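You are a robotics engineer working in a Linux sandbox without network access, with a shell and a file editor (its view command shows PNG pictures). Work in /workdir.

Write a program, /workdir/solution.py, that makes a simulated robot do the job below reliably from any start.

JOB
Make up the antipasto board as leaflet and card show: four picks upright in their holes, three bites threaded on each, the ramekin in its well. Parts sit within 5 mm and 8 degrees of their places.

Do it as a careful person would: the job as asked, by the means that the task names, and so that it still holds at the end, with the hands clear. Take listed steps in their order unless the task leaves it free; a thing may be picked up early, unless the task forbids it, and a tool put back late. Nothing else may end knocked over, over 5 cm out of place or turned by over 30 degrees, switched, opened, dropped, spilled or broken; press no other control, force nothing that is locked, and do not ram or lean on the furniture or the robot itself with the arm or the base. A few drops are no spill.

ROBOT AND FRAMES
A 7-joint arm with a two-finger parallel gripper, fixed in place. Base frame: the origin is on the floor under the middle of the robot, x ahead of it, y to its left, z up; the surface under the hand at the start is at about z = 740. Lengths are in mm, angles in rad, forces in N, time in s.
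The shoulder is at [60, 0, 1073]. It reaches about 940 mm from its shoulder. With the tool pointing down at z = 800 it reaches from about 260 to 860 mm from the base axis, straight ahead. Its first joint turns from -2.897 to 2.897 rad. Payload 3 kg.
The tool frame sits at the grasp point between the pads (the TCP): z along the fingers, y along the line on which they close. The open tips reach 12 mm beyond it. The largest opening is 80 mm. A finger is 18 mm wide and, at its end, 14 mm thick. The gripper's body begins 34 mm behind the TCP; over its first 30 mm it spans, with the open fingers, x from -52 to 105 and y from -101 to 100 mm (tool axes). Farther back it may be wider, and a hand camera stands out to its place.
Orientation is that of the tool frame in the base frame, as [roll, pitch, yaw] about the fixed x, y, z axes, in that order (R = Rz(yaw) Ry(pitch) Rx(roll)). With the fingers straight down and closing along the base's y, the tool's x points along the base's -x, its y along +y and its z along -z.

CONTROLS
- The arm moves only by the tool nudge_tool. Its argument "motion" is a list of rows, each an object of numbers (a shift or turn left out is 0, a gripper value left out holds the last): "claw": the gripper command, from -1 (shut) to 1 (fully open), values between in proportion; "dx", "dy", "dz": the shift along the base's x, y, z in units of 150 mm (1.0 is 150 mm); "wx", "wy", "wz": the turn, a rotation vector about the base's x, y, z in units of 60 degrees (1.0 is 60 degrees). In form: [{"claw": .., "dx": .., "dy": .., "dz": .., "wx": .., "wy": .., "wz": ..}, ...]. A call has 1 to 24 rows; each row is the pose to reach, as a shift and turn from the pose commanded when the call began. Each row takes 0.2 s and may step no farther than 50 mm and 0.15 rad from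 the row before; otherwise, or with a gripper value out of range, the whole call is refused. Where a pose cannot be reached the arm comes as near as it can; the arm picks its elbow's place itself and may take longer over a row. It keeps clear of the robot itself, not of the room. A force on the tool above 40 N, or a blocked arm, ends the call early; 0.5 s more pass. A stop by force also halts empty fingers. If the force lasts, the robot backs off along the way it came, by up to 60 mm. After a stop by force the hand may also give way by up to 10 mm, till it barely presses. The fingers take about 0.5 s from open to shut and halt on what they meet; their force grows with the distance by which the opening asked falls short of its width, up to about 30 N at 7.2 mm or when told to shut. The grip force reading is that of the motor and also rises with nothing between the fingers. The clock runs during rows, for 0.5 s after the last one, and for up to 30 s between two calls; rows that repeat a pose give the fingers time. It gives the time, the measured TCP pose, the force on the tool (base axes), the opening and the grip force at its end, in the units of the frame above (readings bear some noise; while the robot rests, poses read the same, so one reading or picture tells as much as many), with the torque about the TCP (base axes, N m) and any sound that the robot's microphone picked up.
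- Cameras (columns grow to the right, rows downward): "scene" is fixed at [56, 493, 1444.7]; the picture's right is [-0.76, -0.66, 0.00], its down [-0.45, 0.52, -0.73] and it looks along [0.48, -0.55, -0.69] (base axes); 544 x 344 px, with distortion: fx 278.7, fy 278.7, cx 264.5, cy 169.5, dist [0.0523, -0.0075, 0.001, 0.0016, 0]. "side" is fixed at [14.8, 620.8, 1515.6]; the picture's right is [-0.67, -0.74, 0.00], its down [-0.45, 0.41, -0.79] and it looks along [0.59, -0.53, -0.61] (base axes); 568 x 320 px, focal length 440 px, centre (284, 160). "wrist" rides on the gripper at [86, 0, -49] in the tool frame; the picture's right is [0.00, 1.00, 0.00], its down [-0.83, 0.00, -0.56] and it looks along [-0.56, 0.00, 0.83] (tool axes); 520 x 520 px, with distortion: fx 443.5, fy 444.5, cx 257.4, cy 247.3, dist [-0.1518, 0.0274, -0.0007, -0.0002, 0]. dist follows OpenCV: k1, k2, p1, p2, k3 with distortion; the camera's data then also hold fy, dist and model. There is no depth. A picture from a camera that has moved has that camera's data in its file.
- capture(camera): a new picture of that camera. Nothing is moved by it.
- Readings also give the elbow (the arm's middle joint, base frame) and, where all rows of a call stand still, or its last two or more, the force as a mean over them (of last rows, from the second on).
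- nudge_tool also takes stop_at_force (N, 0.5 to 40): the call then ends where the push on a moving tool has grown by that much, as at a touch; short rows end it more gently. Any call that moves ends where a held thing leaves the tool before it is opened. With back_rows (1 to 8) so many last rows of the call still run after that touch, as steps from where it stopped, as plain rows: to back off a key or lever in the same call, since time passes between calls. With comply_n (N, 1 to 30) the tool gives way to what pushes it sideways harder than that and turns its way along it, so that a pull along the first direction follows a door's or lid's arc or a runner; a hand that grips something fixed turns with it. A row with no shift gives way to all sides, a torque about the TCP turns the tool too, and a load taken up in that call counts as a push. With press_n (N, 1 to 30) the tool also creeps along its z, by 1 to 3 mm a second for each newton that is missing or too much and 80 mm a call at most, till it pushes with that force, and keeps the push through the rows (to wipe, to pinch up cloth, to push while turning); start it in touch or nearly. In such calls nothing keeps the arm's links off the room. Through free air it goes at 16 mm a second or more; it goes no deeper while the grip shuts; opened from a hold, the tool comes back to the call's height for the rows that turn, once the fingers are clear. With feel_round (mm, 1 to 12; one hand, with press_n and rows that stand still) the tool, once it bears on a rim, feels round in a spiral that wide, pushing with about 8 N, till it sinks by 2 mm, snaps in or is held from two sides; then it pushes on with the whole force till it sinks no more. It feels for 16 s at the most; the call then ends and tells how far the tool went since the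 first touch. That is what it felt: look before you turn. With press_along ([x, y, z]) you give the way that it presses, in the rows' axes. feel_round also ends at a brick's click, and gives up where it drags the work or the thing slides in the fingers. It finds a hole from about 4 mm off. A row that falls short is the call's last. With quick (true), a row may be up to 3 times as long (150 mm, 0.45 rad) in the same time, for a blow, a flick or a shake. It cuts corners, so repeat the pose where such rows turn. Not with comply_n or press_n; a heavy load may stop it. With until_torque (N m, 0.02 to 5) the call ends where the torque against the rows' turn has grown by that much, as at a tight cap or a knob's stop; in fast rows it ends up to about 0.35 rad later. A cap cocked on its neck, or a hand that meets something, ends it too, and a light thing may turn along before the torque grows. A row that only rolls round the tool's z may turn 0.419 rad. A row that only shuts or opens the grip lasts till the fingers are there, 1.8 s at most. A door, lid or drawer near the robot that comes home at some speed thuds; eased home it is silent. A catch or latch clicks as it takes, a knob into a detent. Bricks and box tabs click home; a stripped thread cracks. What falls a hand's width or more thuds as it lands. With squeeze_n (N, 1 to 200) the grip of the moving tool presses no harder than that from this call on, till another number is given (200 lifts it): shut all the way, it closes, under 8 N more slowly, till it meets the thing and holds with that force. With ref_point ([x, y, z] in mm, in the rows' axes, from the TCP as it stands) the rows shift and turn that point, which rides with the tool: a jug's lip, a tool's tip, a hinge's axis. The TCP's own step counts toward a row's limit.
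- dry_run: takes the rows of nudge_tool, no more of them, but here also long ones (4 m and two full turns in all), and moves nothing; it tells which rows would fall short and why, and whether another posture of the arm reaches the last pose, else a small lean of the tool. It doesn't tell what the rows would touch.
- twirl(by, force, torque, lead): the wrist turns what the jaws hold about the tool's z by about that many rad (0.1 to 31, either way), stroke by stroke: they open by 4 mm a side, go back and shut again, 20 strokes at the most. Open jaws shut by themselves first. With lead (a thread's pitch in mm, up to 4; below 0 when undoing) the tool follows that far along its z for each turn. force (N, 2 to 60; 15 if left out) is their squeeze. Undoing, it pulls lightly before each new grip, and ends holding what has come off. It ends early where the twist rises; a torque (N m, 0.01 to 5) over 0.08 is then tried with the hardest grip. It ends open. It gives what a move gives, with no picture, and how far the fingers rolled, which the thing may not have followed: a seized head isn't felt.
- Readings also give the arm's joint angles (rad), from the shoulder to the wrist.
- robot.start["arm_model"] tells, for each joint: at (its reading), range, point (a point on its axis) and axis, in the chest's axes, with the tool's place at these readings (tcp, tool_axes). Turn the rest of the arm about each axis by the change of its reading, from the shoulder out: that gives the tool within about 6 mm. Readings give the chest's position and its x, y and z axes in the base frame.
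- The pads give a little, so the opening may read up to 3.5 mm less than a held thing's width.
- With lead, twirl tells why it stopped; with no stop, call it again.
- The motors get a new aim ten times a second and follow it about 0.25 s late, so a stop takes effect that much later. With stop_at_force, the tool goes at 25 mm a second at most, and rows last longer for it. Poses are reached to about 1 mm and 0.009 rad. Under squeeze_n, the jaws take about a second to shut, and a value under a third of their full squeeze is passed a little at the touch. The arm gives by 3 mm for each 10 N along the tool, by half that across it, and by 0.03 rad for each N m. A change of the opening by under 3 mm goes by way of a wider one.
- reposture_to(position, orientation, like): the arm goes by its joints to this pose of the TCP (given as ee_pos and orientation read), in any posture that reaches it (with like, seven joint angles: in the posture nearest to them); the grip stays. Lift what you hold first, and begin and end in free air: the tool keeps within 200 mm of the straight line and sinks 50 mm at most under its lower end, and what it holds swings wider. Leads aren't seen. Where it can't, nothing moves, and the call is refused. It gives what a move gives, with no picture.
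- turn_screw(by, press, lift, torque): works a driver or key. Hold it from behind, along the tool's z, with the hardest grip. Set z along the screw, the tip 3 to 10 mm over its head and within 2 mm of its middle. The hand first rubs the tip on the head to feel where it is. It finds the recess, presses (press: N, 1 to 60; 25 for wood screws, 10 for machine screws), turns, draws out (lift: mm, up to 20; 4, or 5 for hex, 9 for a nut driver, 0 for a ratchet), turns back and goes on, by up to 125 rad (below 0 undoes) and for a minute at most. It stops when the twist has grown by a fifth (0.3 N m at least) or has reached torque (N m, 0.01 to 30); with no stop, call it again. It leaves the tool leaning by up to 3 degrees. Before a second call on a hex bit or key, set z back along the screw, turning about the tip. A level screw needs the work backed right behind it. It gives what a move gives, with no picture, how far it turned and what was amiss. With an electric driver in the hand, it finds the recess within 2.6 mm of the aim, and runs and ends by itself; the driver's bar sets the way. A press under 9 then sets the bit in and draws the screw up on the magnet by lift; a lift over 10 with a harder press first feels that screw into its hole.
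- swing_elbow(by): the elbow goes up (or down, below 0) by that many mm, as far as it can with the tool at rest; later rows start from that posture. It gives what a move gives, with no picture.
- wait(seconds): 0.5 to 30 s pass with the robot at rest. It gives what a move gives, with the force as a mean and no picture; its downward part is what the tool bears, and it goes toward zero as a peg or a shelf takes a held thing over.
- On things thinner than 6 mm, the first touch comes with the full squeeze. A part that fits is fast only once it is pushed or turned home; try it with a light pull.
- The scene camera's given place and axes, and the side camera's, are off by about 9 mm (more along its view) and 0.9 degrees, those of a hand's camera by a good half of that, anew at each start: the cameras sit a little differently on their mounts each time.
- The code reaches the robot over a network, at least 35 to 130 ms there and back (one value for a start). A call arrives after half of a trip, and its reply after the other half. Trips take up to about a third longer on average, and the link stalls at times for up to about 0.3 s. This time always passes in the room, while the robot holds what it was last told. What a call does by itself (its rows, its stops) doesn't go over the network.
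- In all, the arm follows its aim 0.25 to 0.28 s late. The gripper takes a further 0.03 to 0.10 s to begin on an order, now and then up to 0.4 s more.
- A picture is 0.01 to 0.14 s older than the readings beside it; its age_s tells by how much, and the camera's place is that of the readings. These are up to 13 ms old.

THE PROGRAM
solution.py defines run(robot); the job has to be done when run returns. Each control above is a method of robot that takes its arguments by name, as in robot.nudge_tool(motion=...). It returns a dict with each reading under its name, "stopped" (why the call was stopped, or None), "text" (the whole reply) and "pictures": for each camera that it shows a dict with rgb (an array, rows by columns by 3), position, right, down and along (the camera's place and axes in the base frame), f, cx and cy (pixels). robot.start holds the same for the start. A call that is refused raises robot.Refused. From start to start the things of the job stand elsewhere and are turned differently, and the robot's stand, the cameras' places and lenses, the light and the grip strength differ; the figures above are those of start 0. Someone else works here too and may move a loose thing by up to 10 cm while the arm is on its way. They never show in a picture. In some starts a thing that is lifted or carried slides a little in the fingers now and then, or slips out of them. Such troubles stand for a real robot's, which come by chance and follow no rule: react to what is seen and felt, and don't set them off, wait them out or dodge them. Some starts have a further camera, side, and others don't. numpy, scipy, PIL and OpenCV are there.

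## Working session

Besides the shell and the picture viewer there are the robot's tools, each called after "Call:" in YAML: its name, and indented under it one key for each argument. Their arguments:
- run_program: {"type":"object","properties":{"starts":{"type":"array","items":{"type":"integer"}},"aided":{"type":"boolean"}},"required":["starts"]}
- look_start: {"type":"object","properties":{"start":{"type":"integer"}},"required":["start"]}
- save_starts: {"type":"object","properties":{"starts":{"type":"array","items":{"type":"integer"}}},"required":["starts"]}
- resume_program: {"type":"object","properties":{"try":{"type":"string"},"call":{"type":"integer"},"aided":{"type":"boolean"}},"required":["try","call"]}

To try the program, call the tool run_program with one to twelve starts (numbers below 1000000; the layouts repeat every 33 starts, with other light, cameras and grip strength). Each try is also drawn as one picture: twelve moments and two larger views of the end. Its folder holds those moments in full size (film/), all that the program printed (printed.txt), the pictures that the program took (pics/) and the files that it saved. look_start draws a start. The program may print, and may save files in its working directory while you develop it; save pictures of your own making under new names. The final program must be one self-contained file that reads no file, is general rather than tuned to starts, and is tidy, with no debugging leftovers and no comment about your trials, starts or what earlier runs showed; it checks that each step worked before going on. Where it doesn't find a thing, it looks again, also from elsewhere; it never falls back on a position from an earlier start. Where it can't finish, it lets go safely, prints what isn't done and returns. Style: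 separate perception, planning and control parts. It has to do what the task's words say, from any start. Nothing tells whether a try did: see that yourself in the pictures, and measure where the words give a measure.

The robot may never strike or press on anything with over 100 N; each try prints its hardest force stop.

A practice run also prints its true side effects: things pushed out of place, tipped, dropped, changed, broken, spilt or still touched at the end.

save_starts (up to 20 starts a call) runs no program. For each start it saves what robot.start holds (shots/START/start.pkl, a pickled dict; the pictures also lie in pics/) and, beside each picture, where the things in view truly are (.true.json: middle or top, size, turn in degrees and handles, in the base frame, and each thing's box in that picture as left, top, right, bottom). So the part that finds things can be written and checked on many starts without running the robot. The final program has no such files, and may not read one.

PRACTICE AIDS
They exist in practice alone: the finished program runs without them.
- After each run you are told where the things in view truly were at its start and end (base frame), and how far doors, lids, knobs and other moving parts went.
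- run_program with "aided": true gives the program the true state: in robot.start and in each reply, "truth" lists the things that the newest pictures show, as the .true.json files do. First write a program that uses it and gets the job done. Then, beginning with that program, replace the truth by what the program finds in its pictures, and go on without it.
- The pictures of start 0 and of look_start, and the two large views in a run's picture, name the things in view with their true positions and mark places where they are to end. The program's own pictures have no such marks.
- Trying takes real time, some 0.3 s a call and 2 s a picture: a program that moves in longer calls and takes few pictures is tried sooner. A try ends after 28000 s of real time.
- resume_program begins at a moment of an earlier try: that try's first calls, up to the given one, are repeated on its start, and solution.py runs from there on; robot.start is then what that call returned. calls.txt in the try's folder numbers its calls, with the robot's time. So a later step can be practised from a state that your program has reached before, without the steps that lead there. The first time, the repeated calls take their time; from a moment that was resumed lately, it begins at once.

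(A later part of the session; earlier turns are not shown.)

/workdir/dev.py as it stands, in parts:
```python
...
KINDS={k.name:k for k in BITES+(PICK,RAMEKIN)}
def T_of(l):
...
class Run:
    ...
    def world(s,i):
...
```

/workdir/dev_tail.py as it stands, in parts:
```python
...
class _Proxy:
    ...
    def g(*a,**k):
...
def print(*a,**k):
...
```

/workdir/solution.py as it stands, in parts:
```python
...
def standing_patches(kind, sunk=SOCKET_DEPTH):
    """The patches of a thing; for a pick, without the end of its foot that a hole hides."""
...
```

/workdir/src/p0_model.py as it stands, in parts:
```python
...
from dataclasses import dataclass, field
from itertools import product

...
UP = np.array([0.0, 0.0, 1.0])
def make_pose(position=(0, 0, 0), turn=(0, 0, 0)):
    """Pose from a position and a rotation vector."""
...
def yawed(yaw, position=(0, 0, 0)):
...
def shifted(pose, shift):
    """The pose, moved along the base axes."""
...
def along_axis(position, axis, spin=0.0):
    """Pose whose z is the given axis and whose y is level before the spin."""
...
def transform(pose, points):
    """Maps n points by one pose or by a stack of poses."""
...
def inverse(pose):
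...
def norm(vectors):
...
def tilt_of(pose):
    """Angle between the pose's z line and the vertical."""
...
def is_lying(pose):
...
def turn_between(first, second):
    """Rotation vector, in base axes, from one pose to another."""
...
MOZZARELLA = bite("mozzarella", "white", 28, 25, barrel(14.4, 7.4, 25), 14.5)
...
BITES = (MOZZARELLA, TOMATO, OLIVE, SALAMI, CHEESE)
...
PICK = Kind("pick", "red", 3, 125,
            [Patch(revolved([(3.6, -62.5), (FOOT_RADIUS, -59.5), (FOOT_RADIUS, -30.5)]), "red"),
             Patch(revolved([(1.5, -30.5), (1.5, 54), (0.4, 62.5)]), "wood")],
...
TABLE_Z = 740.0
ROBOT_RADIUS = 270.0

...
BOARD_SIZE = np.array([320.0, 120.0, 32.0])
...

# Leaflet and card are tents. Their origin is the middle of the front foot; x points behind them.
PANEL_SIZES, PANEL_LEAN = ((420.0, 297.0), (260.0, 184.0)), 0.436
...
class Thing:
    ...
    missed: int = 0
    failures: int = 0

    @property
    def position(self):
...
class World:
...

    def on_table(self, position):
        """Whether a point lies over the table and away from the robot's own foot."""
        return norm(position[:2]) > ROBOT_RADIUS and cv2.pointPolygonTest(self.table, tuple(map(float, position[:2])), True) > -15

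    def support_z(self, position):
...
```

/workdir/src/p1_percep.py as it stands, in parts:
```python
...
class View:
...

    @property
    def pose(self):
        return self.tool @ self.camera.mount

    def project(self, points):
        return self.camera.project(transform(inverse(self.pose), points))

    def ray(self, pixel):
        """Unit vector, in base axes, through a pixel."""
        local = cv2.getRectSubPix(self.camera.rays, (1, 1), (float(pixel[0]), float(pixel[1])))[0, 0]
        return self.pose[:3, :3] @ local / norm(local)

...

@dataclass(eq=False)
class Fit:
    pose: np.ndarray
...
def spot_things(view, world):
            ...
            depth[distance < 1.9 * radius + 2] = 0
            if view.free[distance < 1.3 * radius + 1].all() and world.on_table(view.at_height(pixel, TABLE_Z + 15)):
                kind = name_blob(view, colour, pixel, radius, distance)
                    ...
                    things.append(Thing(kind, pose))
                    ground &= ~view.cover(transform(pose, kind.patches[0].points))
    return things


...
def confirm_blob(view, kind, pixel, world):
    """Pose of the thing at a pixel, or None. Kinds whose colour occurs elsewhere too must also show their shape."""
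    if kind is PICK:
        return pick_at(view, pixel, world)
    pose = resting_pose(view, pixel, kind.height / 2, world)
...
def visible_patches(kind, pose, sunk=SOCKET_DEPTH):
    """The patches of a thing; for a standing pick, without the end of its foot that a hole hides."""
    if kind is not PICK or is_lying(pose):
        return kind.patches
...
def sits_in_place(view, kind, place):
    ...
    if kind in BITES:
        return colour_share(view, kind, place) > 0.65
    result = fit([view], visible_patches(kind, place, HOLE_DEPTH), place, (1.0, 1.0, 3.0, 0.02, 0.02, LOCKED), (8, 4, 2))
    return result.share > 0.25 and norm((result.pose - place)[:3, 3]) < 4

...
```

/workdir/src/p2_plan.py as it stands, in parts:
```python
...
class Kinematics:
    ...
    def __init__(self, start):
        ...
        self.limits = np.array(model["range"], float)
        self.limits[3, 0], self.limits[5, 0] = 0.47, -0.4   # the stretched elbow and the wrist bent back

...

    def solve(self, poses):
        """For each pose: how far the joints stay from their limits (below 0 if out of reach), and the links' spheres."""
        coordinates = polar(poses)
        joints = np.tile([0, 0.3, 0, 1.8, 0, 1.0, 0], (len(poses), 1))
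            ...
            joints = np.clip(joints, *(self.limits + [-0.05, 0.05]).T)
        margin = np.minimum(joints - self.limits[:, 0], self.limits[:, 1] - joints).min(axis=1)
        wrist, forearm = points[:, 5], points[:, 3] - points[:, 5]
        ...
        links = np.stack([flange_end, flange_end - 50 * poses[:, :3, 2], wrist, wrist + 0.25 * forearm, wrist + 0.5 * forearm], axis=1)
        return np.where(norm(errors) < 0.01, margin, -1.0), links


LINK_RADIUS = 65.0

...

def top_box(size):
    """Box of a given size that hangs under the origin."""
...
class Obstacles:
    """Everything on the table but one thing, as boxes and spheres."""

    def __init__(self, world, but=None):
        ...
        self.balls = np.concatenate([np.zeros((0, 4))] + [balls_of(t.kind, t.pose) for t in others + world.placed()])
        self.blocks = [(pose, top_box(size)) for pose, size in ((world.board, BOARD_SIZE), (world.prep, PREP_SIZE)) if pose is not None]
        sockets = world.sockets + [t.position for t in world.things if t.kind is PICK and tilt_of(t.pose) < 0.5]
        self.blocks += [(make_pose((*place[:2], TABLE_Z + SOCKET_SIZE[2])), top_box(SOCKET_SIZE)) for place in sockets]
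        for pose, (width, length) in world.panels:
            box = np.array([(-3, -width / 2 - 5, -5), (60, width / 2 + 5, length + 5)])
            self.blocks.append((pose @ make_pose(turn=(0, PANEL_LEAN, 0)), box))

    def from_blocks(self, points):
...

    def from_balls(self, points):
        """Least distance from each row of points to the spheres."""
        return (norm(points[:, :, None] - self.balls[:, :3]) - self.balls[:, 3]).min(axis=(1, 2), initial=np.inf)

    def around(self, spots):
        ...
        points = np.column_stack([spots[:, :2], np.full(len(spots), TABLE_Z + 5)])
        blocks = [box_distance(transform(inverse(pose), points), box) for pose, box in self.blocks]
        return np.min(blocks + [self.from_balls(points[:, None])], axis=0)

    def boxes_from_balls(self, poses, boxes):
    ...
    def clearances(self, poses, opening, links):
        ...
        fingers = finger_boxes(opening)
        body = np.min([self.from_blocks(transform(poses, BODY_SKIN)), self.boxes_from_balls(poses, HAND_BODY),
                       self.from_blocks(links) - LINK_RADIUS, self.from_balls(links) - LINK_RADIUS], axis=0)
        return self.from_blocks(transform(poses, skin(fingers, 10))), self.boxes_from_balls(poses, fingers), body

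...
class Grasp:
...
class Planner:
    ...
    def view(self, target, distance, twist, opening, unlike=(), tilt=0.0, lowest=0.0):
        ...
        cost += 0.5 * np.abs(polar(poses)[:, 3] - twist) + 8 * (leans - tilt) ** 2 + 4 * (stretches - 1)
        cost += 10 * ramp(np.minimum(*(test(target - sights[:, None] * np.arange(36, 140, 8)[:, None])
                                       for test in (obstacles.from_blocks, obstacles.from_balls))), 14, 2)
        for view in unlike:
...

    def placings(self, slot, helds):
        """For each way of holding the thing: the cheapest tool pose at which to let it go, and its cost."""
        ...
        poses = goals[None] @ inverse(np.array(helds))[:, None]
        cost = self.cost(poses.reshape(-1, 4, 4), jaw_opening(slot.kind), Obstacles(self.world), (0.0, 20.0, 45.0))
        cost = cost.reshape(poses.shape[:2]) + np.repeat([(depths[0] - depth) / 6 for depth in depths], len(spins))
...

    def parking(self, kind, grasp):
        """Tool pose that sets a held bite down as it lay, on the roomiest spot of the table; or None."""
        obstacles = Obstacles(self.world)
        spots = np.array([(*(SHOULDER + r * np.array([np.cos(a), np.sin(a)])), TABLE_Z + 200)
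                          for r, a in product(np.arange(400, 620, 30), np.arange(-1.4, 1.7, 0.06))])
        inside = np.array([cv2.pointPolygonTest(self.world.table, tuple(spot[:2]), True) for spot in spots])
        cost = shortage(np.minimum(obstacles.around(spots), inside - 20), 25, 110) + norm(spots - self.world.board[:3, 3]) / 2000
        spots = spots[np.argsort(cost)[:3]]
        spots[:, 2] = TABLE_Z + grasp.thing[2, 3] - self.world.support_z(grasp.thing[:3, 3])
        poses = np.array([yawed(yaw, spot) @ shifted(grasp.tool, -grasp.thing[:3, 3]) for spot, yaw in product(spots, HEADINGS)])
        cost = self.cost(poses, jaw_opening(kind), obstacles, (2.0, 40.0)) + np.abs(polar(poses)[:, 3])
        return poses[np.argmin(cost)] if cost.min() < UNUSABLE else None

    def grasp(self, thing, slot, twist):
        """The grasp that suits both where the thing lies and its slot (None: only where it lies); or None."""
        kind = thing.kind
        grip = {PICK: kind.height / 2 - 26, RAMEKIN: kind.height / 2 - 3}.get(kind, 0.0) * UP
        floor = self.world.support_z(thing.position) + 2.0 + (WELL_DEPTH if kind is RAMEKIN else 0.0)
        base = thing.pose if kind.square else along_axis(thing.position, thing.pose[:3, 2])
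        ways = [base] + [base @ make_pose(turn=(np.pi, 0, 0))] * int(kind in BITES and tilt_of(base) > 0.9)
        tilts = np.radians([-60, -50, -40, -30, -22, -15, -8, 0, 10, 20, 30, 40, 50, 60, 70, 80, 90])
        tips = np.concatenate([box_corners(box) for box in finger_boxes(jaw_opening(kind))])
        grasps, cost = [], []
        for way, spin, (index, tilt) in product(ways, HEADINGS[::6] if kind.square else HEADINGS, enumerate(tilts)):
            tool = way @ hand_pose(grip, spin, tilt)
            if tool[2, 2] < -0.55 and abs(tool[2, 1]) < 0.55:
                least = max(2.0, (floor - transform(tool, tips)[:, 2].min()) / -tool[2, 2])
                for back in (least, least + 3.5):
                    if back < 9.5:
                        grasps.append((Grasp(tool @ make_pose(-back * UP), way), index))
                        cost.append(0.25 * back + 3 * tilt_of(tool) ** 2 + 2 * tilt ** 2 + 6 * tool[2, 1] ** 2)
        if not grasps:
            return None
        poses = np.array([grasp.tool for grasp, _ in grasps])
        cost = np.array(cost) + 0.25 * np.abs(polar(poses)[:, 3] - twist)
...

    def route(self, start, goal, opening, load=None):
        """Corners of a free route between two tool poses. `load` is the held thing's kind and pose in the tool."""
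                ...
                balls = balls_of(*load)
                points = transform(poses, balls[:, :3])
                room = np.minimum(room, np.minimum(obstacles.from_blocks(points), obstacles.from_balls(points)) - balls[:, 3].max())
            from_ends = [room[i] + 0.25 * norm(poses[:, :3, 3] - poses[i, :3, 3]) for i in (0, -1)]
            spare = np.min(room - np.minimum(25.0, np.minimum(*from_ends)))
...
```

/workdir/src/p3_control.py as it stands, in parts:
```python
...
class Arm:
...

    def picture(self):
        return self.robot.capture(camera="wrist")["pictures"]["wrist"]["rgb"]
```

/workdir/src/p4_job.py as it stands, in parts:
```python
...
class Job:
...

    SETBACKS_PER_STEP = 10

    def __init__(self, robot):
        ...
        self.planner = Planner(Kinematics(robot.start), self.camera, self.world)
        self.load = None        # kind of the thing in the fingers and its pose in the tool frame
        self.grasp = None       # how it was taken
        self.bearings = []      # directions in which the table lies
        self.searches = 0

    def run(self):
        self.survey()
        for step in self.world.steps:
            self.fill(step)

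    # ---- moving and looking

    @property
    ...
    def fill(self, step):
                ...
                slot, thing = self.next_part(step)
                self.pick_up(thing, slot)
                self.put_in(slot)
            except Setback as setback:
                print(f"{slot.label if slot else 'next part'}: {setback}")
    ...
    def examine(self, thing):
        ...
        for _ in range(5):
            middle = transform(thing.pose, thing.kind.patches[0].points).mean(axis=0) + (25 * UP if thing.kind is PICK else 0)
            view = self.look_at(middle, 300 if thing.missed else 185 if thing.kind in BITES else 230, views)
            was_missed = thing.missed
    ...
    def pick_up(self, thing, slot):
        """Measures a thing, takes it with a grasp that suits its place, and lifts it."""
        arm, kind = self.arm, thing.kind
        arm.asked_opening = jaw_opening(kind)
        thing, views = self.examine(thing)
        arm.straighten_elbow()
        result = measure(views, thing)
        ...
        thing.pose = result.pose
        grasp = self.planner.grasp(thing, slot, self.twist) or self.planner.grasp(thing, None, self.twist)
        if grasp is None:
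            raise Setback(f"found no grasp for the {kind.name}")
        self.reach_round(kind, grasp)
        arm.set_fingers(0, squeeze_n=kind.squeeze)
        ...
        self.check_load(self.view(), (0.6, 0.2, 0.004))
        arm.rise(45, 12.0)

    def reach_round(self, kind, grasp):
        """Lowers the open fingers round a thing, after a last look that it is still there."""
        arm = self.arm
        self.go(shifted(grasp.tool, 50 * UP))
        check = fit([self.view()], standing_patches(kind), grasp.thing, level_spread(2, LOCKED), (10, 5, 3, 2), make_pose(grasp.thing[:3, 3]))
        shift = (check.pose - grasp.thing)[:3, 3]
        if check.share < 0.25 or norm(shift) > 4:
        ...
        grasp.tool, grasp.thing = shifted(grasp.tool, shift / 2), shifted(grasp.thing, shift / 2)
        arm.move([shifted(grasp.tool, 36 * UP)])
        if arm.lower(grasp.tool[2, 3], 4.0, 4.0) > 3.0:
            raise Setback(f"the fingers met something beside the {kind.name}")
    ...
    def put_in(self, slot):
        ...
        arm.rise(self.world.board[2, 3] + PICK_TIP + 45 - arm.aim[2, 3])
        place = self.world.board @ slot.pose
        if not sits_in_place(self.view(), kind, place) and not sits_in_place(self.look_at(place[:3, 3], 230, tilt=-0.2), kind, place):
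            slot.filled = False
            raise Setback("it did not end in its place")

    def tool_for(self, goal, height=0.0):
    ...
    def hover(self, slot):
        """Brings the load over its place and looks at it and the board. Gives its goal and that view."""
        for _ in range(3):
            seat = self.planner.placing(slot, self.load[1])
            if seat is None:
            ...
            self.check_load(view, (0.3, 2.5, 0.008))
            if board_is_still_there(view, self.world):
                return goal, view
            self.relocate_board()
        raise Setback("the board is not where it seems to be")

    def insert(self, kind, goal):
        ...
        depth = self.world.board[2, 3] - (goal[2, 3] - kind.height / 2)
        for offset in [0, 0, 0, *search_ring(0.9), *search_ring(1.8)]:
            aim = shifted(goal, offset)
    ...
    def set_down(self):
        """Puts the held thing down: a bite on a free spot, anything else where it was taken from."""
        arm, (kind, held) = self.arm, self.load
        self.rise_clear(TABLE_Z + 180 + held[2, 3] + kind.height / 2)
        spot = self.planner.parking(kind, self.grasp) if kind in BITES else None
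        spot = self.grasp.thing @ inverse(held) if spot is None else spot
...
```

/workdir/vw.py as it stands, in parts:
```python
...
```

```bash
cd /workdir && python3 - <<'EOF'
p='src/p2_plan.py'; s=open(p).read()
s=s.replace('0.47, -0.4   # the stretched elbow and the wrist bent back','0.47, 0.05   # the stretched elbow and the wrist folded over')
s=s.replace('''    def solve(self, poses):
        """For each pose: how far the joints stay from their limits (below 0 if out of reach), and the links' spheres."""
        coordinates''','''    def joints_for(self, poses):
        """Joint angles for each pose, the points on their axes, and whether they reach it."""
        coordinates''')
s=s.replace('''        margin = np.minimum(joints - self.limits[:, 0]''','''        return joints, points, norm(errors) < 0.01

    def solve(self, poses):
        """For each pose: how far the joints stay from their limits (below 0 if out of reach), and the links' spheres."""
        joints, points, reached = self.joints_for(poses)
        margin = np.minimum(joints - self.limits[:, 0]''')
s=s.replace('np.where(norm(errors) < 0.01, margin, -1.0), links','np.where(reached, margin, -1.0), links')
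s=s.replace('''            self.blocks.append((pose @ make_pose(turn=(0, PANEL_LEAN, 0)), box))
''','''            back = pose @ yawed(np.pi, (2 * length * np.sin(PANEL_LEAN), 0, 0))
            self.blocks += [(foot @ make_pose(turn=(0, PANEL_LEAN, 0)), box) for foot in (pose, back)]
''').replace("(60, width / 2 + 5, length + 5)","(30, width / 2 + 3, length + 3)").replace("(-3, -width / 2 - 5, -5)","(-3, -width / 2 - 3, -5)")
s=s.replace('t.kind is PICK and tilt_of(t.pose) < 0.5]','t.kind is PICK and not is_lying(t.pose)]')
s=s.replace('Obstacles(self.world), (0.0, 20.0, 45.0))','Obstacles(self.world), (2.0, 20.0, 45.0))')
open(p,'w').write(s)
EOF
cat > t15.py <<'EOF'
from dev import *
r=Run('012_start28')
w=r.world(46); th=[t for t in w.things if t.kind is MOZZARELLA and t.position[0]>800][0]; th.pose=make_pose((859.4,-92.7,752.5))
K=Kinematics(r.S); P=Planner(K,r.cam,w); ob=Obstacles(w,but=th); op=37
tips=np.concatenate([box_corners(b) for b in finger_boxes(op)]); G=[];I=[]
for h,tilt,roll in product(np.arange(48)*np.pi/24,np.radians(np.arange(-70,71,10)),np.radians([-15,-8,0,8,15])):
    T=hand_pose(th.position,h,tilt)@make_pose(turn=(roll,0,0)); back=max(2,(741-transform(T,tips)[:,2].min())/-T[2,2])
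    if back<10: G.append(T@make_pose(-back*UP)); I.append((np.degrees(h),np.degrees(tilt),np.degrees(roll),back))
G=np.array(G);I=np.array(I); m,l=K.solve(G); ok=m>0.1; G,I,m,l=G[ok],I[ok],m[ok],l[ok]
c=ob.clearances(G,op,l)[2]; c2=ob.clearances(shifted(G,40*UP),op,l+40*UP)[2]; B=G@make_pose(-40*UP); c3=ob.clearances(B,op,l-40*G[:,None,:3,2])[2]
for k in np.argsort(-c)[:14]: print(I[k],round(m[k],2),round(c[k],1),'up',round(c2[k],1),'back',round(c3[k],1))
EOF
python3 t15.py
```

```text
[157.5 -20.   -8.    7.8] 0.34 4.8 up -11.6 back -13.5
[270.     0.    15.     9.34] 0.54 0.5 up 0.3 back 4.7
[337.5  20.    8.    7.8] 0.34 0.2 up -11.6 back -13.5
[157.5  -10.    -8.     6.66] 0.55 0.0 up -16.2 back -9.5
[150.  -20.   -8.    7.8] 0.34 -0.9 up -7.6 back -14.2
[345.    30.     0.     3.92] 0.13 -1.9 up -14.7 back -14.9
[165.   -30.     0.     3.92] 0.13 -1.9 up -14.7 back -14.9
[262.5  -10.     8.     6.66] 0.47 -2.6 up 1.9 back -1.5
[172.5  -20.     0.     3.04] 0.38 -3.6 up -14.3 back -14.6
[352.5   20.     0.     3.04] 0.38 -3.6 up -14.3 back -14.6
[255.   -10.     8.     6.66] 0.52 -4.0 up -4.0 back -9.8
[75.   10.   -8.    6.66] 0.51 -4.0 up -7.0 back -9.8
[345.    10.     8.     6.66] 0.5 -4.2 up -7.2 back -13.1
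[165.   -10.    -8.     6.66] 0.54 -4.2 up -7.2 back -13.1
```

```bash
cd /workdir && python3 - <<'EOF'
p='src/p2_plan.py'; s=open(p).read()
s=s.replace('LINK_RADIUS = 65.0','LINK_RADII = np.array([55.0, 55.0, 70.0, 65.0, 65.0])       # of the spheres that Kinematics.solve gives')
s=s.replace('''            box = np.array([(-3, -width / 2 - 3, -5), (30, width / 2 + 3, length + 3)])
            back = pose @ yawed(np.pi, (2 * length * np.sin(PANEL_LEAN), 0, 0))
            self.blocks += [(foot @ make_pose(turn=(0, PANEL_LEAN, 0)), box) for foot in (pose, back)]
''','''            for share, thickness in ((1.0, 25), (0.85, 55), (0.65, 120)):
                box = np.array([(-3, -width / 2 - 3, -5), (thickness, width / 2 + 3, share * length + 3)])
                back = pose @ yawed(np.pi, (2 * length * np.sin(PANEL_LEAN), 0, 0))
                self.blocks += [(foot @ make_pose(turn=(0, PANEL_LEAN, 0)), box) for foot in (pose, back)]
''')
# tents as solid prisms instead
a=s.index('        for pose, (width, length) in world.panels:'); b=s.index('    def from_balls')
s=s[:a]+'''        self.solids = [(inverse(pose), partial(box_distance, box=top_box(size))) for pose, size in blocks if pose is not None]
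        self.solids += [(inverse(pose), partial(tent_distance, size=size)) for pose, size in world.panels]

    def from_solids(self, points, radii=0.0):
        """Least distance from each row of points, or of spheres round them, to the table and the furniture."""
        least = (points[..., 2] - radii).min(axis=1) - TABLE_Z
        middle = points.mean(axis=1)
        extent = (norm(points - middle[:, None]) + radii).max(axis=1)
        for to_local, distance in self.solids:
            near = distance(transform(to_local, middle)) < extent + 40
            if near.any():
                least[near] = np.minimum(least[near], (distance(transform(to_local, points[near])) - radii).min(axis=1))
        return least

'''+s[b:]
s=s.replace('''        self.blocks = [(pose, top_box(size)) for pose, size in ((world.board, BOARD_SIZE), (world.prep, PREP_SIZE)) if pose is not None]
''','')
s=s.replace('''        self.blocks += [(make_pose((*place[:2], TABLE_Z + SOCKET_SIZE[2])), top_box(SOCKET_SIZE)) for place in sockets]
''','''        blocks = [(make_pose((*place[:2], TABLE_Z + SOCKET_SIZE[2])), SOCKET_SIZE) for place in sockets]
        blocks += [(world.board, BOARD_SIZE), (world.prep, PREP_SIZE)]
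''')
s=s.replace('''    def from_balls(self, points):
        """Least distance from each row of points to the spheres."""
        return (norm(points[:, :, None] - self.balls[:, :3]) - self.balls[:, 3]).min(axis=(1, 2), initial=np.inf)
''','''    def from_all(self, points, radii=0.0):
        """The same for the furniture and the things."""
        from_balls = (norm(points[:, :, None] - self.balls[:, :3]) - self.balls[:, 3]).min(axis=2, initial=np.inf)
        return np.minimum(self.from_solids(points, radii), (from_balls - radii).min(axis=1))
''')
s=s.replace('''        blocks = [box_distance(transform(inverse(pose), points), box) for pose, box in self.blocks]
        return np.min(blocks + [self.from_balls(points[:, None])], axis=0)
''','''        from_balls = (norm(points[:, None] - self.balls[:, :3]) - self.balls[:, 3]).min(axis=1, initial=np.inf)
        return np.min([distance(transform(to_local, points)) for to_local, distance in self.solids] + [from_balls], axis=0)
''')
s=s.replace('''        body = np.min([self.from_blocks(transform(poses, BODY_SKIN)), self.boxes_from_balls(poses, HAND_BODY),
                       self.from_blocks(links) - LINK_RADIUS, self.from_balls(links) - LINK_RADIUS], axis=0)
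        return self.from_blocks(''','''        body = np.min([self.from_solids(transform(poses, BODY_SKIN)), self.boxes_from_balls(poses, HAND_BODY),
                       self.from_all(links, LINK_RADII)], axis=0)
        return self.from_solids(''')
s=s.replace('''ramp(np.minimum(*(test(target - sights[:, None] * np.arange(36, 140, 8)[:, None])
                                       for test in (obstacles.from_blocks, obstacles.from_balls))), 14, 2)''','''ramp(obstacles.from_all(target - sights[:, None] * np.arange(36, 140, 8)[:, None]), 14, 2)''')
s=s.replace('''                points = transform(poses, balls[:, :3])
                room = np.minimum(room, np.minimum(obstacles.from_blocks(points), obstacles.from_balls(points)) - balls[:, 3].max())
''','''                room = np.minimum(room, obstacles.from_all(transform(poses, balls[:, :3]), balls[:, 3]))
''')
s=s.replace('''def top_box(size):''','''def tent_distance(points, size):
    """Signed distance, never too large, from points to a solid tent with a few mm to spare."""
    ridge_x, ridge_z = size[1] * np.sin(PANEL_LEAN), size[1] * np.cos(PANEL_LEAN)
    x, y, z = np.abs(points[..., 0] - ridge_x), np.abs(points[..., 1]), points[..., 2] - ridge_z
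    from_faces, from_ends = np.maximum(x * np.cos(PANEL_LEAN) + z * np.sin(PANEL_LEAN), z), y - size[0] / 2
    return np.hypot(np.maximum(from_faces, 0), np.maximum(from_ends, 0)) + np.minimum(np.maximum(from_faces, from_ends), 0) - 3


def top_box(size):''')
s=s.replace('"""Everything on the table but one thing, as boxes and spheres."""','"""Everything on the table but one thing: the furniture as solids, the things as spheres."""')

a=s.index('    def grasp(self'); b=s.index('    def route(self')
s=s[:a]+'''    def grasps_round(self, thing, spins, tilts, rolls, farthest):
        """Grasps whose fingers stay over the surface, drawn back by `farthest` at most; their tilts and costs."""
        kind = thing.kind
        grip = {PICK: kind.height / 2 - 26, RAMEKIN: kind.height / 2 - 3}.get(kind, 0.0) * UP
        floor = self.world.support_z(thing.position) + {PICK: 1.0, RAMEKIN: 2.0 + WELL_DEPTH}.get(kind, 2.0)
        base = thing.pose if kind.square else along_axis(thing.position, thing.pose[:3, 2])
        ways = [base] + [base @ make_pose(turn=(np.pi, 0, 0))] * int(kind in BITES and is_lying(base))
        tips = np.concatenate([box_corners(box) for box in finger_boxes(jaw_opening(kind))])
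        options = []
        for way, spin, tilt, roll in product(ways, spins, np.radians(tilts), np.radians(rolls)):
            tool = way @ hand_pose(grip, spin, tilt) @ make_pose(turn=(roll, 0, 0))
            if tool[2, 2] < -0.55 and abs(tool[2, 1]) < 0.55:
                least = max(2.0, (floor - transform(tool, tips)[:, 2].min()) / -tool[2, 2])
                cost = 3 * tilt_of(tool) ** 2 + 2 * tilt ** 2 + 6 * tool[2, 1] ** 2
                options += [(Grasp(tool @ make_pose(-back * UP), way), tilt, cost + 0.25 * back)
                            for back in (least, least + 3.5) if back < farthest]
        return options

    def rate_grasps(self, thing, options, twist, room=1.0):
        poses = np.array([grasp.tool for grasp, _, _ in options]).reshape(-1, 4, 4)
        cost = np.array([cost + 6 * sum(norm(turn_between(grasp.tool, old)) < 0.3 for old in thing.tried) for grasp, _, cost in options])
        cost += 0.25 * np.abs(polar(poses)[:, 3] - twist)
        return cost + self.cost(poses, jaw_opening(thing.kind), Obstacles(self.world, but=thing), (0.0, 12.0, 40.0), room)

    def grasp(self, thing, slot, twist):
        """The grasp that suits both where a thing lies and its slot, or None."""
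        spins = HEADINGS[::6] if thing.kind.square else HEADINGS
        tilts = (-60, -50, -40, -30, -22, -15, -8, 0, 10, 20, 30, 40, 50, 60, 70, 80, 90)
        options = self.grasps_round(thing, spins, tilts, [0], 18.0 if thing.kind is PICK and is_lying(thing.pose) else 9.5)
        if not options:
            return None
        cost, tilts = self.rate_grasps(thing, options, twist), np.array([tilt for _, tilt, _ in options])
        total = np.full(len(options), np.inf)
        for index in np.argsort(cost):
            if cost[index] < min(total.min(), UNUSABLE) and np.all(np.isinf(total[tilts == tilts[index]])):
                total[index] = cost[index] + self.placings(slot, options[index][0].held)[1].min()
        return options[np.argmin(total)][0] if total.min() < UNUSABLE else None

    def makeshift_grasp(self, thing, twist):
        """Any grasp that gets a thing out of a tight spot, or None."""
        options = self.grasps_round(thing, np.arange(48) * np.pi / 24, range(-50, 60, 10), (-20, -10, 0, 10, 20), 16.0)
        cost = self.rate_grasps(thing, options, twist, 0.7)
        return options[np.argmin(cost)][0] if cost.min() < UNUSABLE else None

'''+s[b:]
a=s.index('    def placings(self'); b=s.index('    def parking(self')
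s=s[:a]+'''    def placings(self, slot, held):
        """Tool poses at which a thing that is held like this could be let go, and their costs."""
        spins = HEADINGS[::6] if slot.kind.square else HEADINGS
        depths = (26.0, 17.0) if slot.kind in BITES else (0.0,)
        poses = np.array([release_pose(slot, self.world.board, depth) @ yawed(spin) for depth in depths for spin in spins]) @ inverse(held)
        cost = self.cost(poses, jaw_opening(slot.kind), Obstacles(self.world), (2.0, 20.0, 45.0))
        return poses, cost + np.repeat([(depths[0] - depth) / 6 for depth in depths], len(spins)) + 0.25 * np.abs(polar(poses)[:, 3])

    def placing(self, slot, held):
        """The best of these poses, or None."""
        poses, cost = self.placings(slot, held)
        return poses[np.argmin(cost)] if cost.min() < UNUSABLE else None

'''+s[b:]
open(p,'w').write(s)
p='src/p0_model.py'; s=open(p).read()
s=s.replace('from itertools import product','from functools import partial\nfrom itertools import product')
s=s.replace('''    failures: int = 0
''','''    failures: int = 0
    tried: list = field(default_factory=list)       # tool poses of grasps that came to nothing
''')
open(p,'w').write(s)
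EOF
cat > t15.py <<'EOF'
from dev import *
r=Run('012_start28')
w=r.world(46); th=[t for t in w.things if t.kind is MOZZARELLA and t.position[0]>800][0]; th.pose=make_pose((859.4,-92.7,752.5))
K=Kinematics(r.S); P=Planner(K,r.cam,w); ob=Obstacles(w,but=th); t0=time.time()
print(P.grasp(th,w.steps[1][2],0),time.time()-t0); g=P.makeshift_grasp(th,0); print(time.time()-t0)
print(g.tool,polar(g.tool),g.held[:3,3]); m,l=K.solve(g.tool[None]); print(m,ob.clearances(g.tool[None],41,l),K.joints_for(g.tool[None])[0])
c=P.route(T_of(r.L[46]),shifted(g.tool,50*UP),41); print(c and [polar(x) for x in c])
w.things.remove(th); s=P.parking(MOZZARELLA,g); print(polar(s),s[:3,3]); c=P.route(shifted(g.tool,45*UP),shifted(s,30*UP),28,(MOZZARELLA,g.held)); print(c and [polar(x) for x in c])
r=Run('012_start5'); w=r.world(36); w.things=[t for t in w.things if t.kind is not PICK]; update_things(w,r.view(36)); th=[t for t in w.things if t.kind is PICK][0]; P=Planner(Kinematics(r.S),r.cam,w)
f=measure([r.view(35),r.view(36)],th); print(f.pose,f.share); th.pose=f.pose; sl=[s for s in w.steps[0] if not s.filled][0]; t0=time.time(); g=P.grasp(th,sl,0); print(time.time()-t0,polar(g.tool),g.held,polar(P.placing(sl,g.held)))
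EOF
python3 t15.py
```

```text
None 0.38944458961486816
3.0649075508117676
[[ -0.13  -0.97   0.19 856.93]
 [ -0.98   0.16   0.15 -94.57]
 [ -0.17  -0.17  -0.97 764.84]
 [  0.     0.     0.     1.  ]] [802.52  -0.12 764.84  -1.53   0.17   0.18   0.02] [ 0.    0.   12.72]
[0.55] (array([5.39]), array([105.27]), array([2.72])) [[-0.14  1.18  0.    1.03  0.25  0.77 -1.73]]
[array([480.  ,  -0.03, 983.8 ,   0.49,   0.  ,   0.  ,   0.  ]), array([480.  ,  -0.12, 983.8 ,  -1.53,  -0.  ,  -0.  ,   0.  ]), array([802.52,  -0.12, 814.84,  -1.53,   0.17,   0.18,   0.02])]
[490.61   0.59 764.84   1.01   0.17   0.18   0.02] [468.7  271.41 764.84]
[array([ 480.  ,   -0.12, 1010.  ,   -1.53,    0.17,    0.18,    0.02]), array([ 480.  ,    0.59, 1010.  ,    1.01,    0.17,    0.18,    0.02]), array([490.61,   0.59, 794.84,   1.01,   0.17,   0.18,   0.02])]
[[  0.01   0.81   0.59 601.77]
 [ -0.     0.59  -0.81 153.27]
 [ -1.     0.     0.   745.1 ]
 [  0.     0.     0.     1.  ]] 0.8440515353840718Traceback (most recent call last):
  File "/workdir/t15.py", line 10, in <module>
    f=measure([r.view(35),r.view(36)],th); print(f.pose,f.share); th.pose=f.pose; sl=[s for s in w.steps[0] if not s.filled][0]; t0=time.time(); g=P.grasp(th,sl,0); print(time.time()-t0,polar(g.tool),g.held,polar(P.placing(sl,g.held)))
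                                                                                                                                                                                                ^^^^^^
AttributeError: 'NoneType' object has no attribute 'tool'
```

```bash
cd /workdir && cat > t19.py <<'EOF'
from dev import *
r=Run('012_start5'); w=r.world(36); w.things=[t for t in w.things if t.kind is not PICK]; update_things(w,r.view(36)); th=[t for t in w.things if t.kind is PICK][0]; P=Planner(Kinematics(r.S),r.cam,w)
f=measure([r.view(35),r.view(36)],th); th.pose=f.pose; sl=[s for s in w.steps[0] if not s.filled][0]
print(transform(inverse(w.board),transform(th.pose,np.array([[0,0,-62.5],[0,0,62.5]]))),w.board[:3,3],w.board[:3,0],[s.filled for s in w.steps[0]])
o=P.grasps_round(th,HEADINGS,(-60, -50, -40, -30, -22, -15, -8, 0, 10, 20, 30, 40, 50, 60, 70, 80, 90),[0],18); c=P.rate_grasps(th,o,0)
ob=Obstacles(w,but=th)
for k in range(len(o)):
    T=o[k][0].tool
    if abs(T[2,1])<0.1:
        m,l=P.kinematics.solve(T[None]); print(round(np.degrees(o[k][1])),o[k][0].held[:3,3],round(c[k],1),m,np.array(ob.clearances(T[None],16,l)).T,round(P.placings(sl,o[k][0].held)[1].min(),1))
EOF
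python3 t19.py; python3 vw.py 2 400 012_start5:35,36
```

```text
[[  36.39 -124.62  -27.21]
 [ -73.4   -64.86  -26.6 ]] [544.51  75.55 772.  ] [-0.9   0.43  0.  ] [True, True, True, False]
40 [-23.46   0.    43.97] 5311.1 [0.82] [[-14.58  20.36 -35.73]] 0.2
50 [-27.96   0.    37.38] 5286.6 [0.91] [[-15.8   22.58 -22.71]] 0.2
50 [-27.96   0.    40.88] 5225.9 [0.91] [[-13.11  21.69 -22.71]] 0.2
60 [-31.61   0.    30.46] 5217.2 [0.88] [[-13.51  26.21 -17.73]] 0.2
60 [-31.61   0.    33.96] 5187.2 [0.89] [[-11.72  25.13 -19.51]] 0.2
70 [-34.3    0.    23.17] 5157.1 [0.69] [[-11.74  30.94  -7.92]] 0.2
70 [-34.3    0.    26.67] 5133.9 [0.7] [[-10.45  30.39  -7.57]] 0.2
80 [-35.95   0.    15.54] 5148.9 [0.51] [[-10.55  36.7  -13.7 ]] 0.2
80 [-35.95   0.    19.04] 5127.6 [0.52] [[ -9.21  36.65 -13.7 ]] 0.2
90 [-36.5    0.     7.77] 5145.3 [0.37] [[ -9.97  42.52 -15.74]] 0.2
90 [-36.5    0.    11.27] 5117.1 [0.38] [[ -8.07  42.54 -15.74]] 0.2
-60 [31.61  0.   30.46] 5217.0 [0.88] [[-13.51  26.21 -17.73]] 0.3
-60 [31.61  0.   33.96] 5187.0 [0.89] [[-11.72  25.13 -19.51]] 0.3
-50 [27.96  0.   37.38] 5286.4 [0.91] [[-15.8   22.58 -22.71]] 0.3
-50 [27.96  0.   40.88] 5225.7 [0.91] [[-13.11  21.69 -22.71]] 0.3
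-40 [23.46  0.   43.97] 5247.4 [0.82] [[-14.58  20.36 -19.52]] 0.3
```

View /workdir/v/m.png

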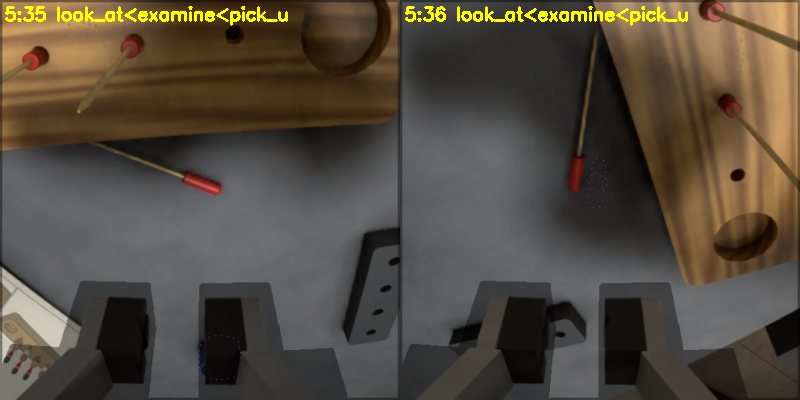

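```bash
cd /workdir && python3 - <<'EOF'
p='src/p2_plan.py'; s=open(p).read()
a=s.index('    def parking(self'); b=s.index('    def rate_grasps(self')
s=s[:a]+'''    def parking(self, kind, grasp):
        """Tool pose that sets the held thing down as it lay, on the roomiest spot of the table; or None."""
        obstacles = Obstacles(self.world)
        height = TABLE_Z + grasp.thing[2, 3] - self.world.support_z(grasp.thing[:3, 3])
        spots = np.array([(*(SHOULDER + r * np.array([np.cos(a), np.sin(a)])), height)
                          for r, a in product(np.arange(400, 620, 30), np.arange(-1.4, 1.7, 0.06))])
        inside = np.array([self.world.table_margin(spot) for spot in spots])
        cost = shortage(np.minimum(obstacles.around(spots), inside - 20), 25, 130) + norm(spots - self.world.board[:3, 3]) / 2000
        moves = np.array([yawed(yaw, spot) @ make_pose(-grasp.thing[:3, 3]) for spot, yaw in product(spots[np.argsort(cost)[:4]], HEADINGS)])
        balls = balls_of(kind, grasp.thing)
        room = np.array([np.min(obstacles.around(points) - balls[:, 3]) for points in transform(moves, balls[:, :3])])
        poses = moves @ grasp.tool
        cost = self.cost(poses, jaw_opening(kind), obstacles, (2.0, 40.0)) + np.abs(polar(poses)[:, 3]) + 5 * shortage(room, 5, 100)
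        return poses[np.argmin(cost)] if cost.min() < UNUSABLE else None

    def grasps_round(self, thing, heights, spins, tilts, rolls, farthest):
        """Grasps at heights on a thing's axis, drawn back (by `farthest` at most) to keep the fingers over
        the surface. Each comes with its tilt and a cost."""
        kind = thing.kind
        floor = self.world.support_z(thing.position) + {PICK: 1.0, RAMEKIN: 2.0 + WELL_DEPTH}.get(kind, 2.0)
        base = thing.pose if kind.square else along_axis(thing.position, thing.pose[:3, 2])
        ways = [base] + [base @ make_pose(turn=(np.pi, 0, 0))] * int(kind in BITES and is_lying(base))
        tips = np.concatenate([box_corners(box) for box in finger_boxes(jaw_opening(kind))])
        options = []
        for way, height, spin, tilt, roll in product(ways, heights, spins, np.radians(tilts), np.radians(rolls)):
            tool = way @ hand_pose(height * UP, spin, tilt) @ make_pose(turn=(roll, 0, 0))
            if tool[2, 2] < -0.55 and abs(tool[2, 1]) < 0.55:
                least = max(2.0, (floor - transform(tool, tips)[:, 2].min()) / -tool[2, 2])
                cost = 3 * tilt_of(tool) ** 2 + 2 * tilt ** 2 + 6 * tool[2, 1] ** 2
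                options += [(Grasp(tool @ make_pose(-back * UP), way), tilt, cost + 0.25 * back)
                            for back in (least, least + 3.5) if back < farthest and (back == least or back < 9.5)]
        return options

'''+s[b:]
s=s.replace('''        options = self.grasps_round(thing, spins, tilts, [0], 18.0 if thing.kind is PICK and is_lying(thing.pose) else 9.5)
''','''        farthest = 15.0 if thing.kind is PICK and is_lying(thing.pose) else 9.5
        options = self.grasps_round(thing, [grip_height(thing.kind)], spins, tilts, [0], farthest)
''')
s=s.replace('''        """Any grasp that gets a thing out of a tight spot, or None."""
        options = self.grasps_round(thing, np.arange(48) * np.pi / 24, range(-50, 60, 10), (-20, -10, 0, 10, 20), 16.0)
        cost = self.rate_grasps(thing, options, twist, 0.7)
''','''        """Any grasp that gets a thing out of a tight spot, to be set down elsewhere; or None."""
        kind = thing.kind
        heights = np.arange(-18, 55, 12) if kind is PICK else [grip_height(kind)]
        rolls = (-20, -10, 0, 10, 20) if kind in BITES else [0]
        options = self.grasps_round(thing, heights, np.arange(48) * np.pi / 24, range(-90, 100, 10), rolls, 9.5 if kind is RAMEKIN else 16.0)
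        if not options or stands_in_socket(kind, thing.pose):
            return None
        cost = self.rate_grasps(thing, options, twist, 0.7)
''')
s=s.replace('''        poses = np.array([grasp.tool for grasp, _, _ in options]).reshape(-1, 4, 4)
        cost = np.array([cost + 6 * sum(norm(turn_between(grasp.tool, old)) < 0.3 for old in thing.tried) for grasp, _, cost in options])
        cost += 0.25 * np.abs(polar(poses)[:, 3] - twist)
''','''        poses, cost = np.array([grasp.tool for grasp, _, _ in options]), np.array([cost for _, _, cost in options])
        cost += 0.25 * np.abs(polar(poses)[:, 3] - twist) + sum(6 * (norm(turn_between(old, poses)) < 0.3) for old in thing.tried)
''')
s=s.replace('''@dataclass(eq=False)
class Grasp:''','''def grip_height(kind):
    """Where on its axis a thing is taken: a pick near its tip, the ramekin by its rim."""
    return {PICK: kind.height / 2 - 26, RAMEKIN: kind.height / 2 - 3}.get(kind, 0.0)


@dataclass(eq=False)
class Grasp:''')
s=s.replace('if t.kind is PICK and not is_lying(t.pose)]','if stands_in_socket(t.kind, t.pose)]')
open(p,'w').write(s)

p='src/p0_model.py'; s=open(p).read()
s=s.replace('''    def on_table(self, position):
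        """Whether a point lies over the table and away from the robot's own foot."""
        return norm(position[:2]) > ROBOT_RADIUS and cv2.pointPolygonTest(self.table, tuple(map(float, position[:2])), True) > -15
''','''    def table_margin(self, position):
        """How far a point lies within the table's edge and outside the robot's own foot."""
        return min(cv2.pointPolygonTest(self.table, tuple(map(float, position[:2])), True), norm(position[:2]) - ROBOT_RADIUS)
''').replace('ROBOT_RADIUS = 270.0','ROBOT_RADIUS = 280.0')
s=s.replace('''# Leaflet and card are tents.''','''
def stands_in_socket(kind, pose):
    return kind is PICK and not is_lying(pose)


# Leaflet and card are tents.''')
open(p,'w').write(s)

p='src/p1_percep.py'; s=open(p).read()
s=s.replace('world.on_table(view.at_height(pixel, TABLE_Z + 15))','world.table_margin(view.at_height(pixel, TABLE_Z + 15)) > -15')
s=s.replace('''                    ground &= ~view.cover(transform(pose, kind.patches[0].points))
''','''                    ground &= ~view.cover(transform(pose, kind.patches[0].points))
                    depth[~ground] = 0
''')
s=s.replace('    if kind is not PICK or is_lying(pose):','    if not stands_in_socket(kind, pose):')
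s=s.replace('''        return colour_share(view, kind, place) > 0.65
    result = fit([view], visible_patches(kind, place, HOLE_DEPTH), place, (1.0, 1.0, 3.0, 0.02, 0.02, LOCKED), (8, 4, 2))
    return result.share > 0.25 and''','''        return colour_share(view, kind, place) > 0.55
    result = fit([view], visible_patches(kind, place, HOLE_DEPTH)[:1], place, (1.0, 1.0, 3.0, 0.01, 0.01, LOCKED), (8, 4, 2))
    return result.share > 0.3 and''')
open(p,'w').write(s)

p='src/p3_control.py'; s=open(p).read()
s=s.replace('''    def picture(self):''','''    @property
    def wrist_is_folded(self):
        joints = self.reading["joint angles"]
        return joints[5] < 0.0 or abs(joints[4]) > 2.3

    def reposture(self, pose, joints):
        angles = Rotation.from_matrix(pose[:3, :3]).as_euler("xyz")
        self.call(self.robot.reposture_to, position=pose[:3, 3].tolist(), orientation=angles.tolist(), like=joints.tolist())
        self.forget_aim()

    def picture(self):''')
open(p,'w').write(s)

p='src/p4_job.py'; s=open(p).read()
s=s.replace('SETBACKS_PER_STEP = 10','SETBACKS_PER_STEP = 14')
s=s.replace('''                self.pick_up(thing, slot)
                self.put_in(slot)
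''','''                if self.pick_up(thing, slot):
                    self.put_in(slot)
''')
s=s.replace('''            middle = transform(thing.pose, thing.kind.patches[0].points).mean(axis=0) + (25 * UP if thing.kind is PICK else 0)
''','''            middle = (thing.middle + thing.position) / 2
''')
s=s.replace('''        """Measures a thing, takes it with a grasp that suits its place, and lifts it."""''','''        """Measures a thing, takes it and lifts it. Tells whether the grasp suits its place too."""''')
s=s.replace('''        grasp = self.planner.grasp(thing, slot, self.twist) or self.planner.grasp(thing, None, self.twist)
''','''        fitting = self.planner.grasp(thing, slot, self.twist)
        grasp = fitting or self.planner.makeshift_grasp(thing, self.twist)
''')
s=s.replace('self.reach_round(kind, grasp)','self.reach_round(thing, grasp)')
s=s.replace('''        if kind is PICK:
            self.world.sockets''','''        if stands_in_socket(kind, thing.pose):
            self.world.sockets''')
s=s.replace('''        arm.rise(45, 12.0)

    def reach_round(self, kind, grasp):''','''        arm.rise(45, 12.0)
        return fitting is not None

    def reach_round(self, thing, grasp):''')
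s=s.replace('''        arm = self.arm
        self.go(shifted(grasp.tool, 50 * UP))
        check = fit([self.view()], standing_patches(kind), grasp.thing, level_spread(2, LOCKED), (10, 5, 3, 2), make_pose(grasp.thing[:3, 3]))
''','''        arm, kind = self.arm, thing.kind
        self.go(shifted(grasp.tool, 50 * UP))
        check = fit_outline(self.view(), kind, grasp.thing)
''')
s=s.replace('''        arm.move([shifted(grasp.tool, 36 * UP)])
''','''        thing.tried.append(grasp.tool)
        arm.move([shifted(grasp.tool, 36 * UP)])
''')
s=s.replace('''        place = self.world.board @ slot.pose
        if not sits_in_place(self.view(), kind, place) and not sits_in_place(self.look_at(place[:3, 3], 230, tilt=-0.2), kind, place):
            slot.filled = False
            raise Setback("it did not end in its place")
''','''        place, views = self.world.board @ slot.pose, [self.view()]
        while not sits_in_place(views[-1], kind, place):
            if len(views) > 3:
                slot.filled = False
                raise Setback("it did not end in its place")
            views.append(self.look_at(place[:3, 3], 230, views, tilt=-0.2))
''')
s=s.replace('''        for _ in range(3):
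            seat = self.planner.placing''','''        for relocated in (False, True):
            seat = self.planner.placing''')
s=s.replace('''            if board_is_still_there(view, self.world):
                return goal, view
            self.relocate_board()
        raise Setback("the board is not where it seems to be")
''','''            if relocated or board_is_still_there(view, self.world):
                return goal, view
            self.relocate_board()
''')
s=s.replace('*search_ring(0.9), *search_ring(1.8)]','*search_ring(1.0), *search_ring(2.0), *search_ring(3.2)]')
s=s.replace('''        self.load = None
        self.rise_clear(TABLE_Z + 180)
''','''        self.load = None
        self.rise_clear(TABLE_Z + 180)
        if arm.wrist_is_folded:
            self.unfold_wrist()

    def unfold_wrist(self):
        """Brings the arm back into the posture that the planner counts on, high over the table."""
        arm = self.arm
        arm.lower(TABLE_Z + 340, 10.0, 10.0)
        pose = from_polar((450, polar(arm.aim)[1], TABLE_Z + 360, 0, 0, 0, 0))
        arm.reposture(pose, self.planner.kinematics.joints_for(pose[None])[0][0])
''')
s=s.replace('''        """Puts the held thing down: a bite on a free spot, anything else where it was taken from."""''','''        """Puts the held thing down on a free spot; a pick from the stand goes back there."""''')
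s=s.replace('spot = self.planner.parking(kind, self.grasp) if kind in BITES else None','spot = None if stands_in_socket(kind, self.grasp.thing) else self.planner.parking(kind, self.grasp)')
open(p,'w').write(s)
EOF
cat >> t19.py <<'EOF'
EOF
cat > t19.py <<'EOF'
from dev import *
r=Run('012_start5'); w=r.world(36); w.things=[t for t in w.things if t.kind is not PICK]; update_things(w,r.view(36)); print(len([t for t in w.things if t.kind is PICK])); th=[t for t in w.things if t.kind is PICK][0]; P=Planner(Kinematics(r.S),r.cam,w)
f=measure([r.view(35),r.view(36)],th); th.pose=f.pose; sl=[s for s in w.steps[0] if not s.filled][0]
t0=time.time(); g=P.makeshift_grasp(th,0); print(time.time()-t0,polar(g.tool),g.held[:3,3],g.held[:3,2]); w.things.remove(th); s=P.parking(PICK,g); print(s[:3,3],polar(s))
print(P.route(shifted(g.tool,45*UP),shifted(s,30*UP),3,(PICK,g.held)) is not None)
th=Thing(PICK,s@g.held); w.things.append(th); g=P.grasp(th,sl,0); print(polar(g.tool),g.held[:3,3],g.held[:3,2]); w.things.remove(th); pl=P.placing(sl,g.held); print(polar(pl),P.kinematics.joints_for(pl[None])[0]); print([polar(x) for x in P.route(shifted(g.tool,45*UP),shifted(pl,151*UP),3,(PICK,g.held))])
# the foot-only check of placed picks
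out=[]
for a in ('012_start3','012_start16','012_start0','012_start12','012_start7','012_start29'):
    r=Run(a)
    for i,l in enumerate(r.L):
        if l['tag']=='put_in' and l['slot'][1] in('pick','ramekin'):
            k=KINDS[l['slot'][1]]; place=l['board']@l['slot'][2]
            for j in (i,i-1):
                f=fit([r.view(j)], visible_patches(k, place, HOLE_DEPTH)[:1], place, (1.0, 1.0, 3.0, 0.01, 0.01, LOCKED), (8, 4, 2)); out.append('%s%.2f/%.1f'%(k.name[0] if j==i else '(',f.share,norm((f.pose-place)[:3,3])))
print(*out)
EOF
python3 t19.py
```

```text
1
0.5176870822906494 [557.55   0.3  754.35   1.24   0.    -0.17  -0.  ] [-17.73   0.     6.35] [-0.98 -0.   -0.17]
[591.29 264.9  754.35] [593.67   0.46 754.35   0.09   0.    -0.17  -0.  ]
True
[652.39   0.45 755.88   0.09   0.    -0.52  -0.  ] [31.61  0.   30.46] [-0.87  0.   -0.5 ]
[446.71   0.19 859.11  -1.2   -0.     1.05   0.  ] [[-0.12  0.26  0.    2.5   1.42  1.07 -2.7 ]]
[array([ 446.71,    0.19, 1010.11,   -1.2 ,   -0.  ,    1.05,    0.  ])]
p0.69/0.6 (0.33/0.4 p0.48/1.6 (0.06/0.0 p0.64/0.2 (0.24/1.4 p0.75/0.7 (0.12/0.1 r0.55/1.0 (0.03/0.9 p0.66/0.7 (0.36/4.2 p0.63/0.2 (0.04/0.2 p0.64/0.5 (0.16/0.4 p0.66/0.6 (0.09/0.2 r0.58/0.8 (0.00/0.4 p0.58/0.9 (0.00/0.0 p0.76/0.3 (0.03/0.1 p0.71/0.5 (0.09/0.2 p0.77/0.8 (0.09/0.3 r0.94/4.9 (0.19/0.9 p0.70/0.7 (0.67/3.5 p0.76/0.9 (0.02/0.2 p0.76/0.2 (0.33/2.6 p0.79/0.3 (0.00/0.0 r0.50/1.5 (0.00/0.0 p0.76/0.4 (0.09/0.1 p0.72/0.5 (0.00/0.1 p0.58/0.3 (0.01/0.1 p0.69/0.1 (0.12/0.5 p0.64/0.3 (0.20/0.5 p0.63/0.7 (0.22/0.3 p0.71/0.5 (0.24/0.3 p0.76/0.4 (0.10/0.1
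```

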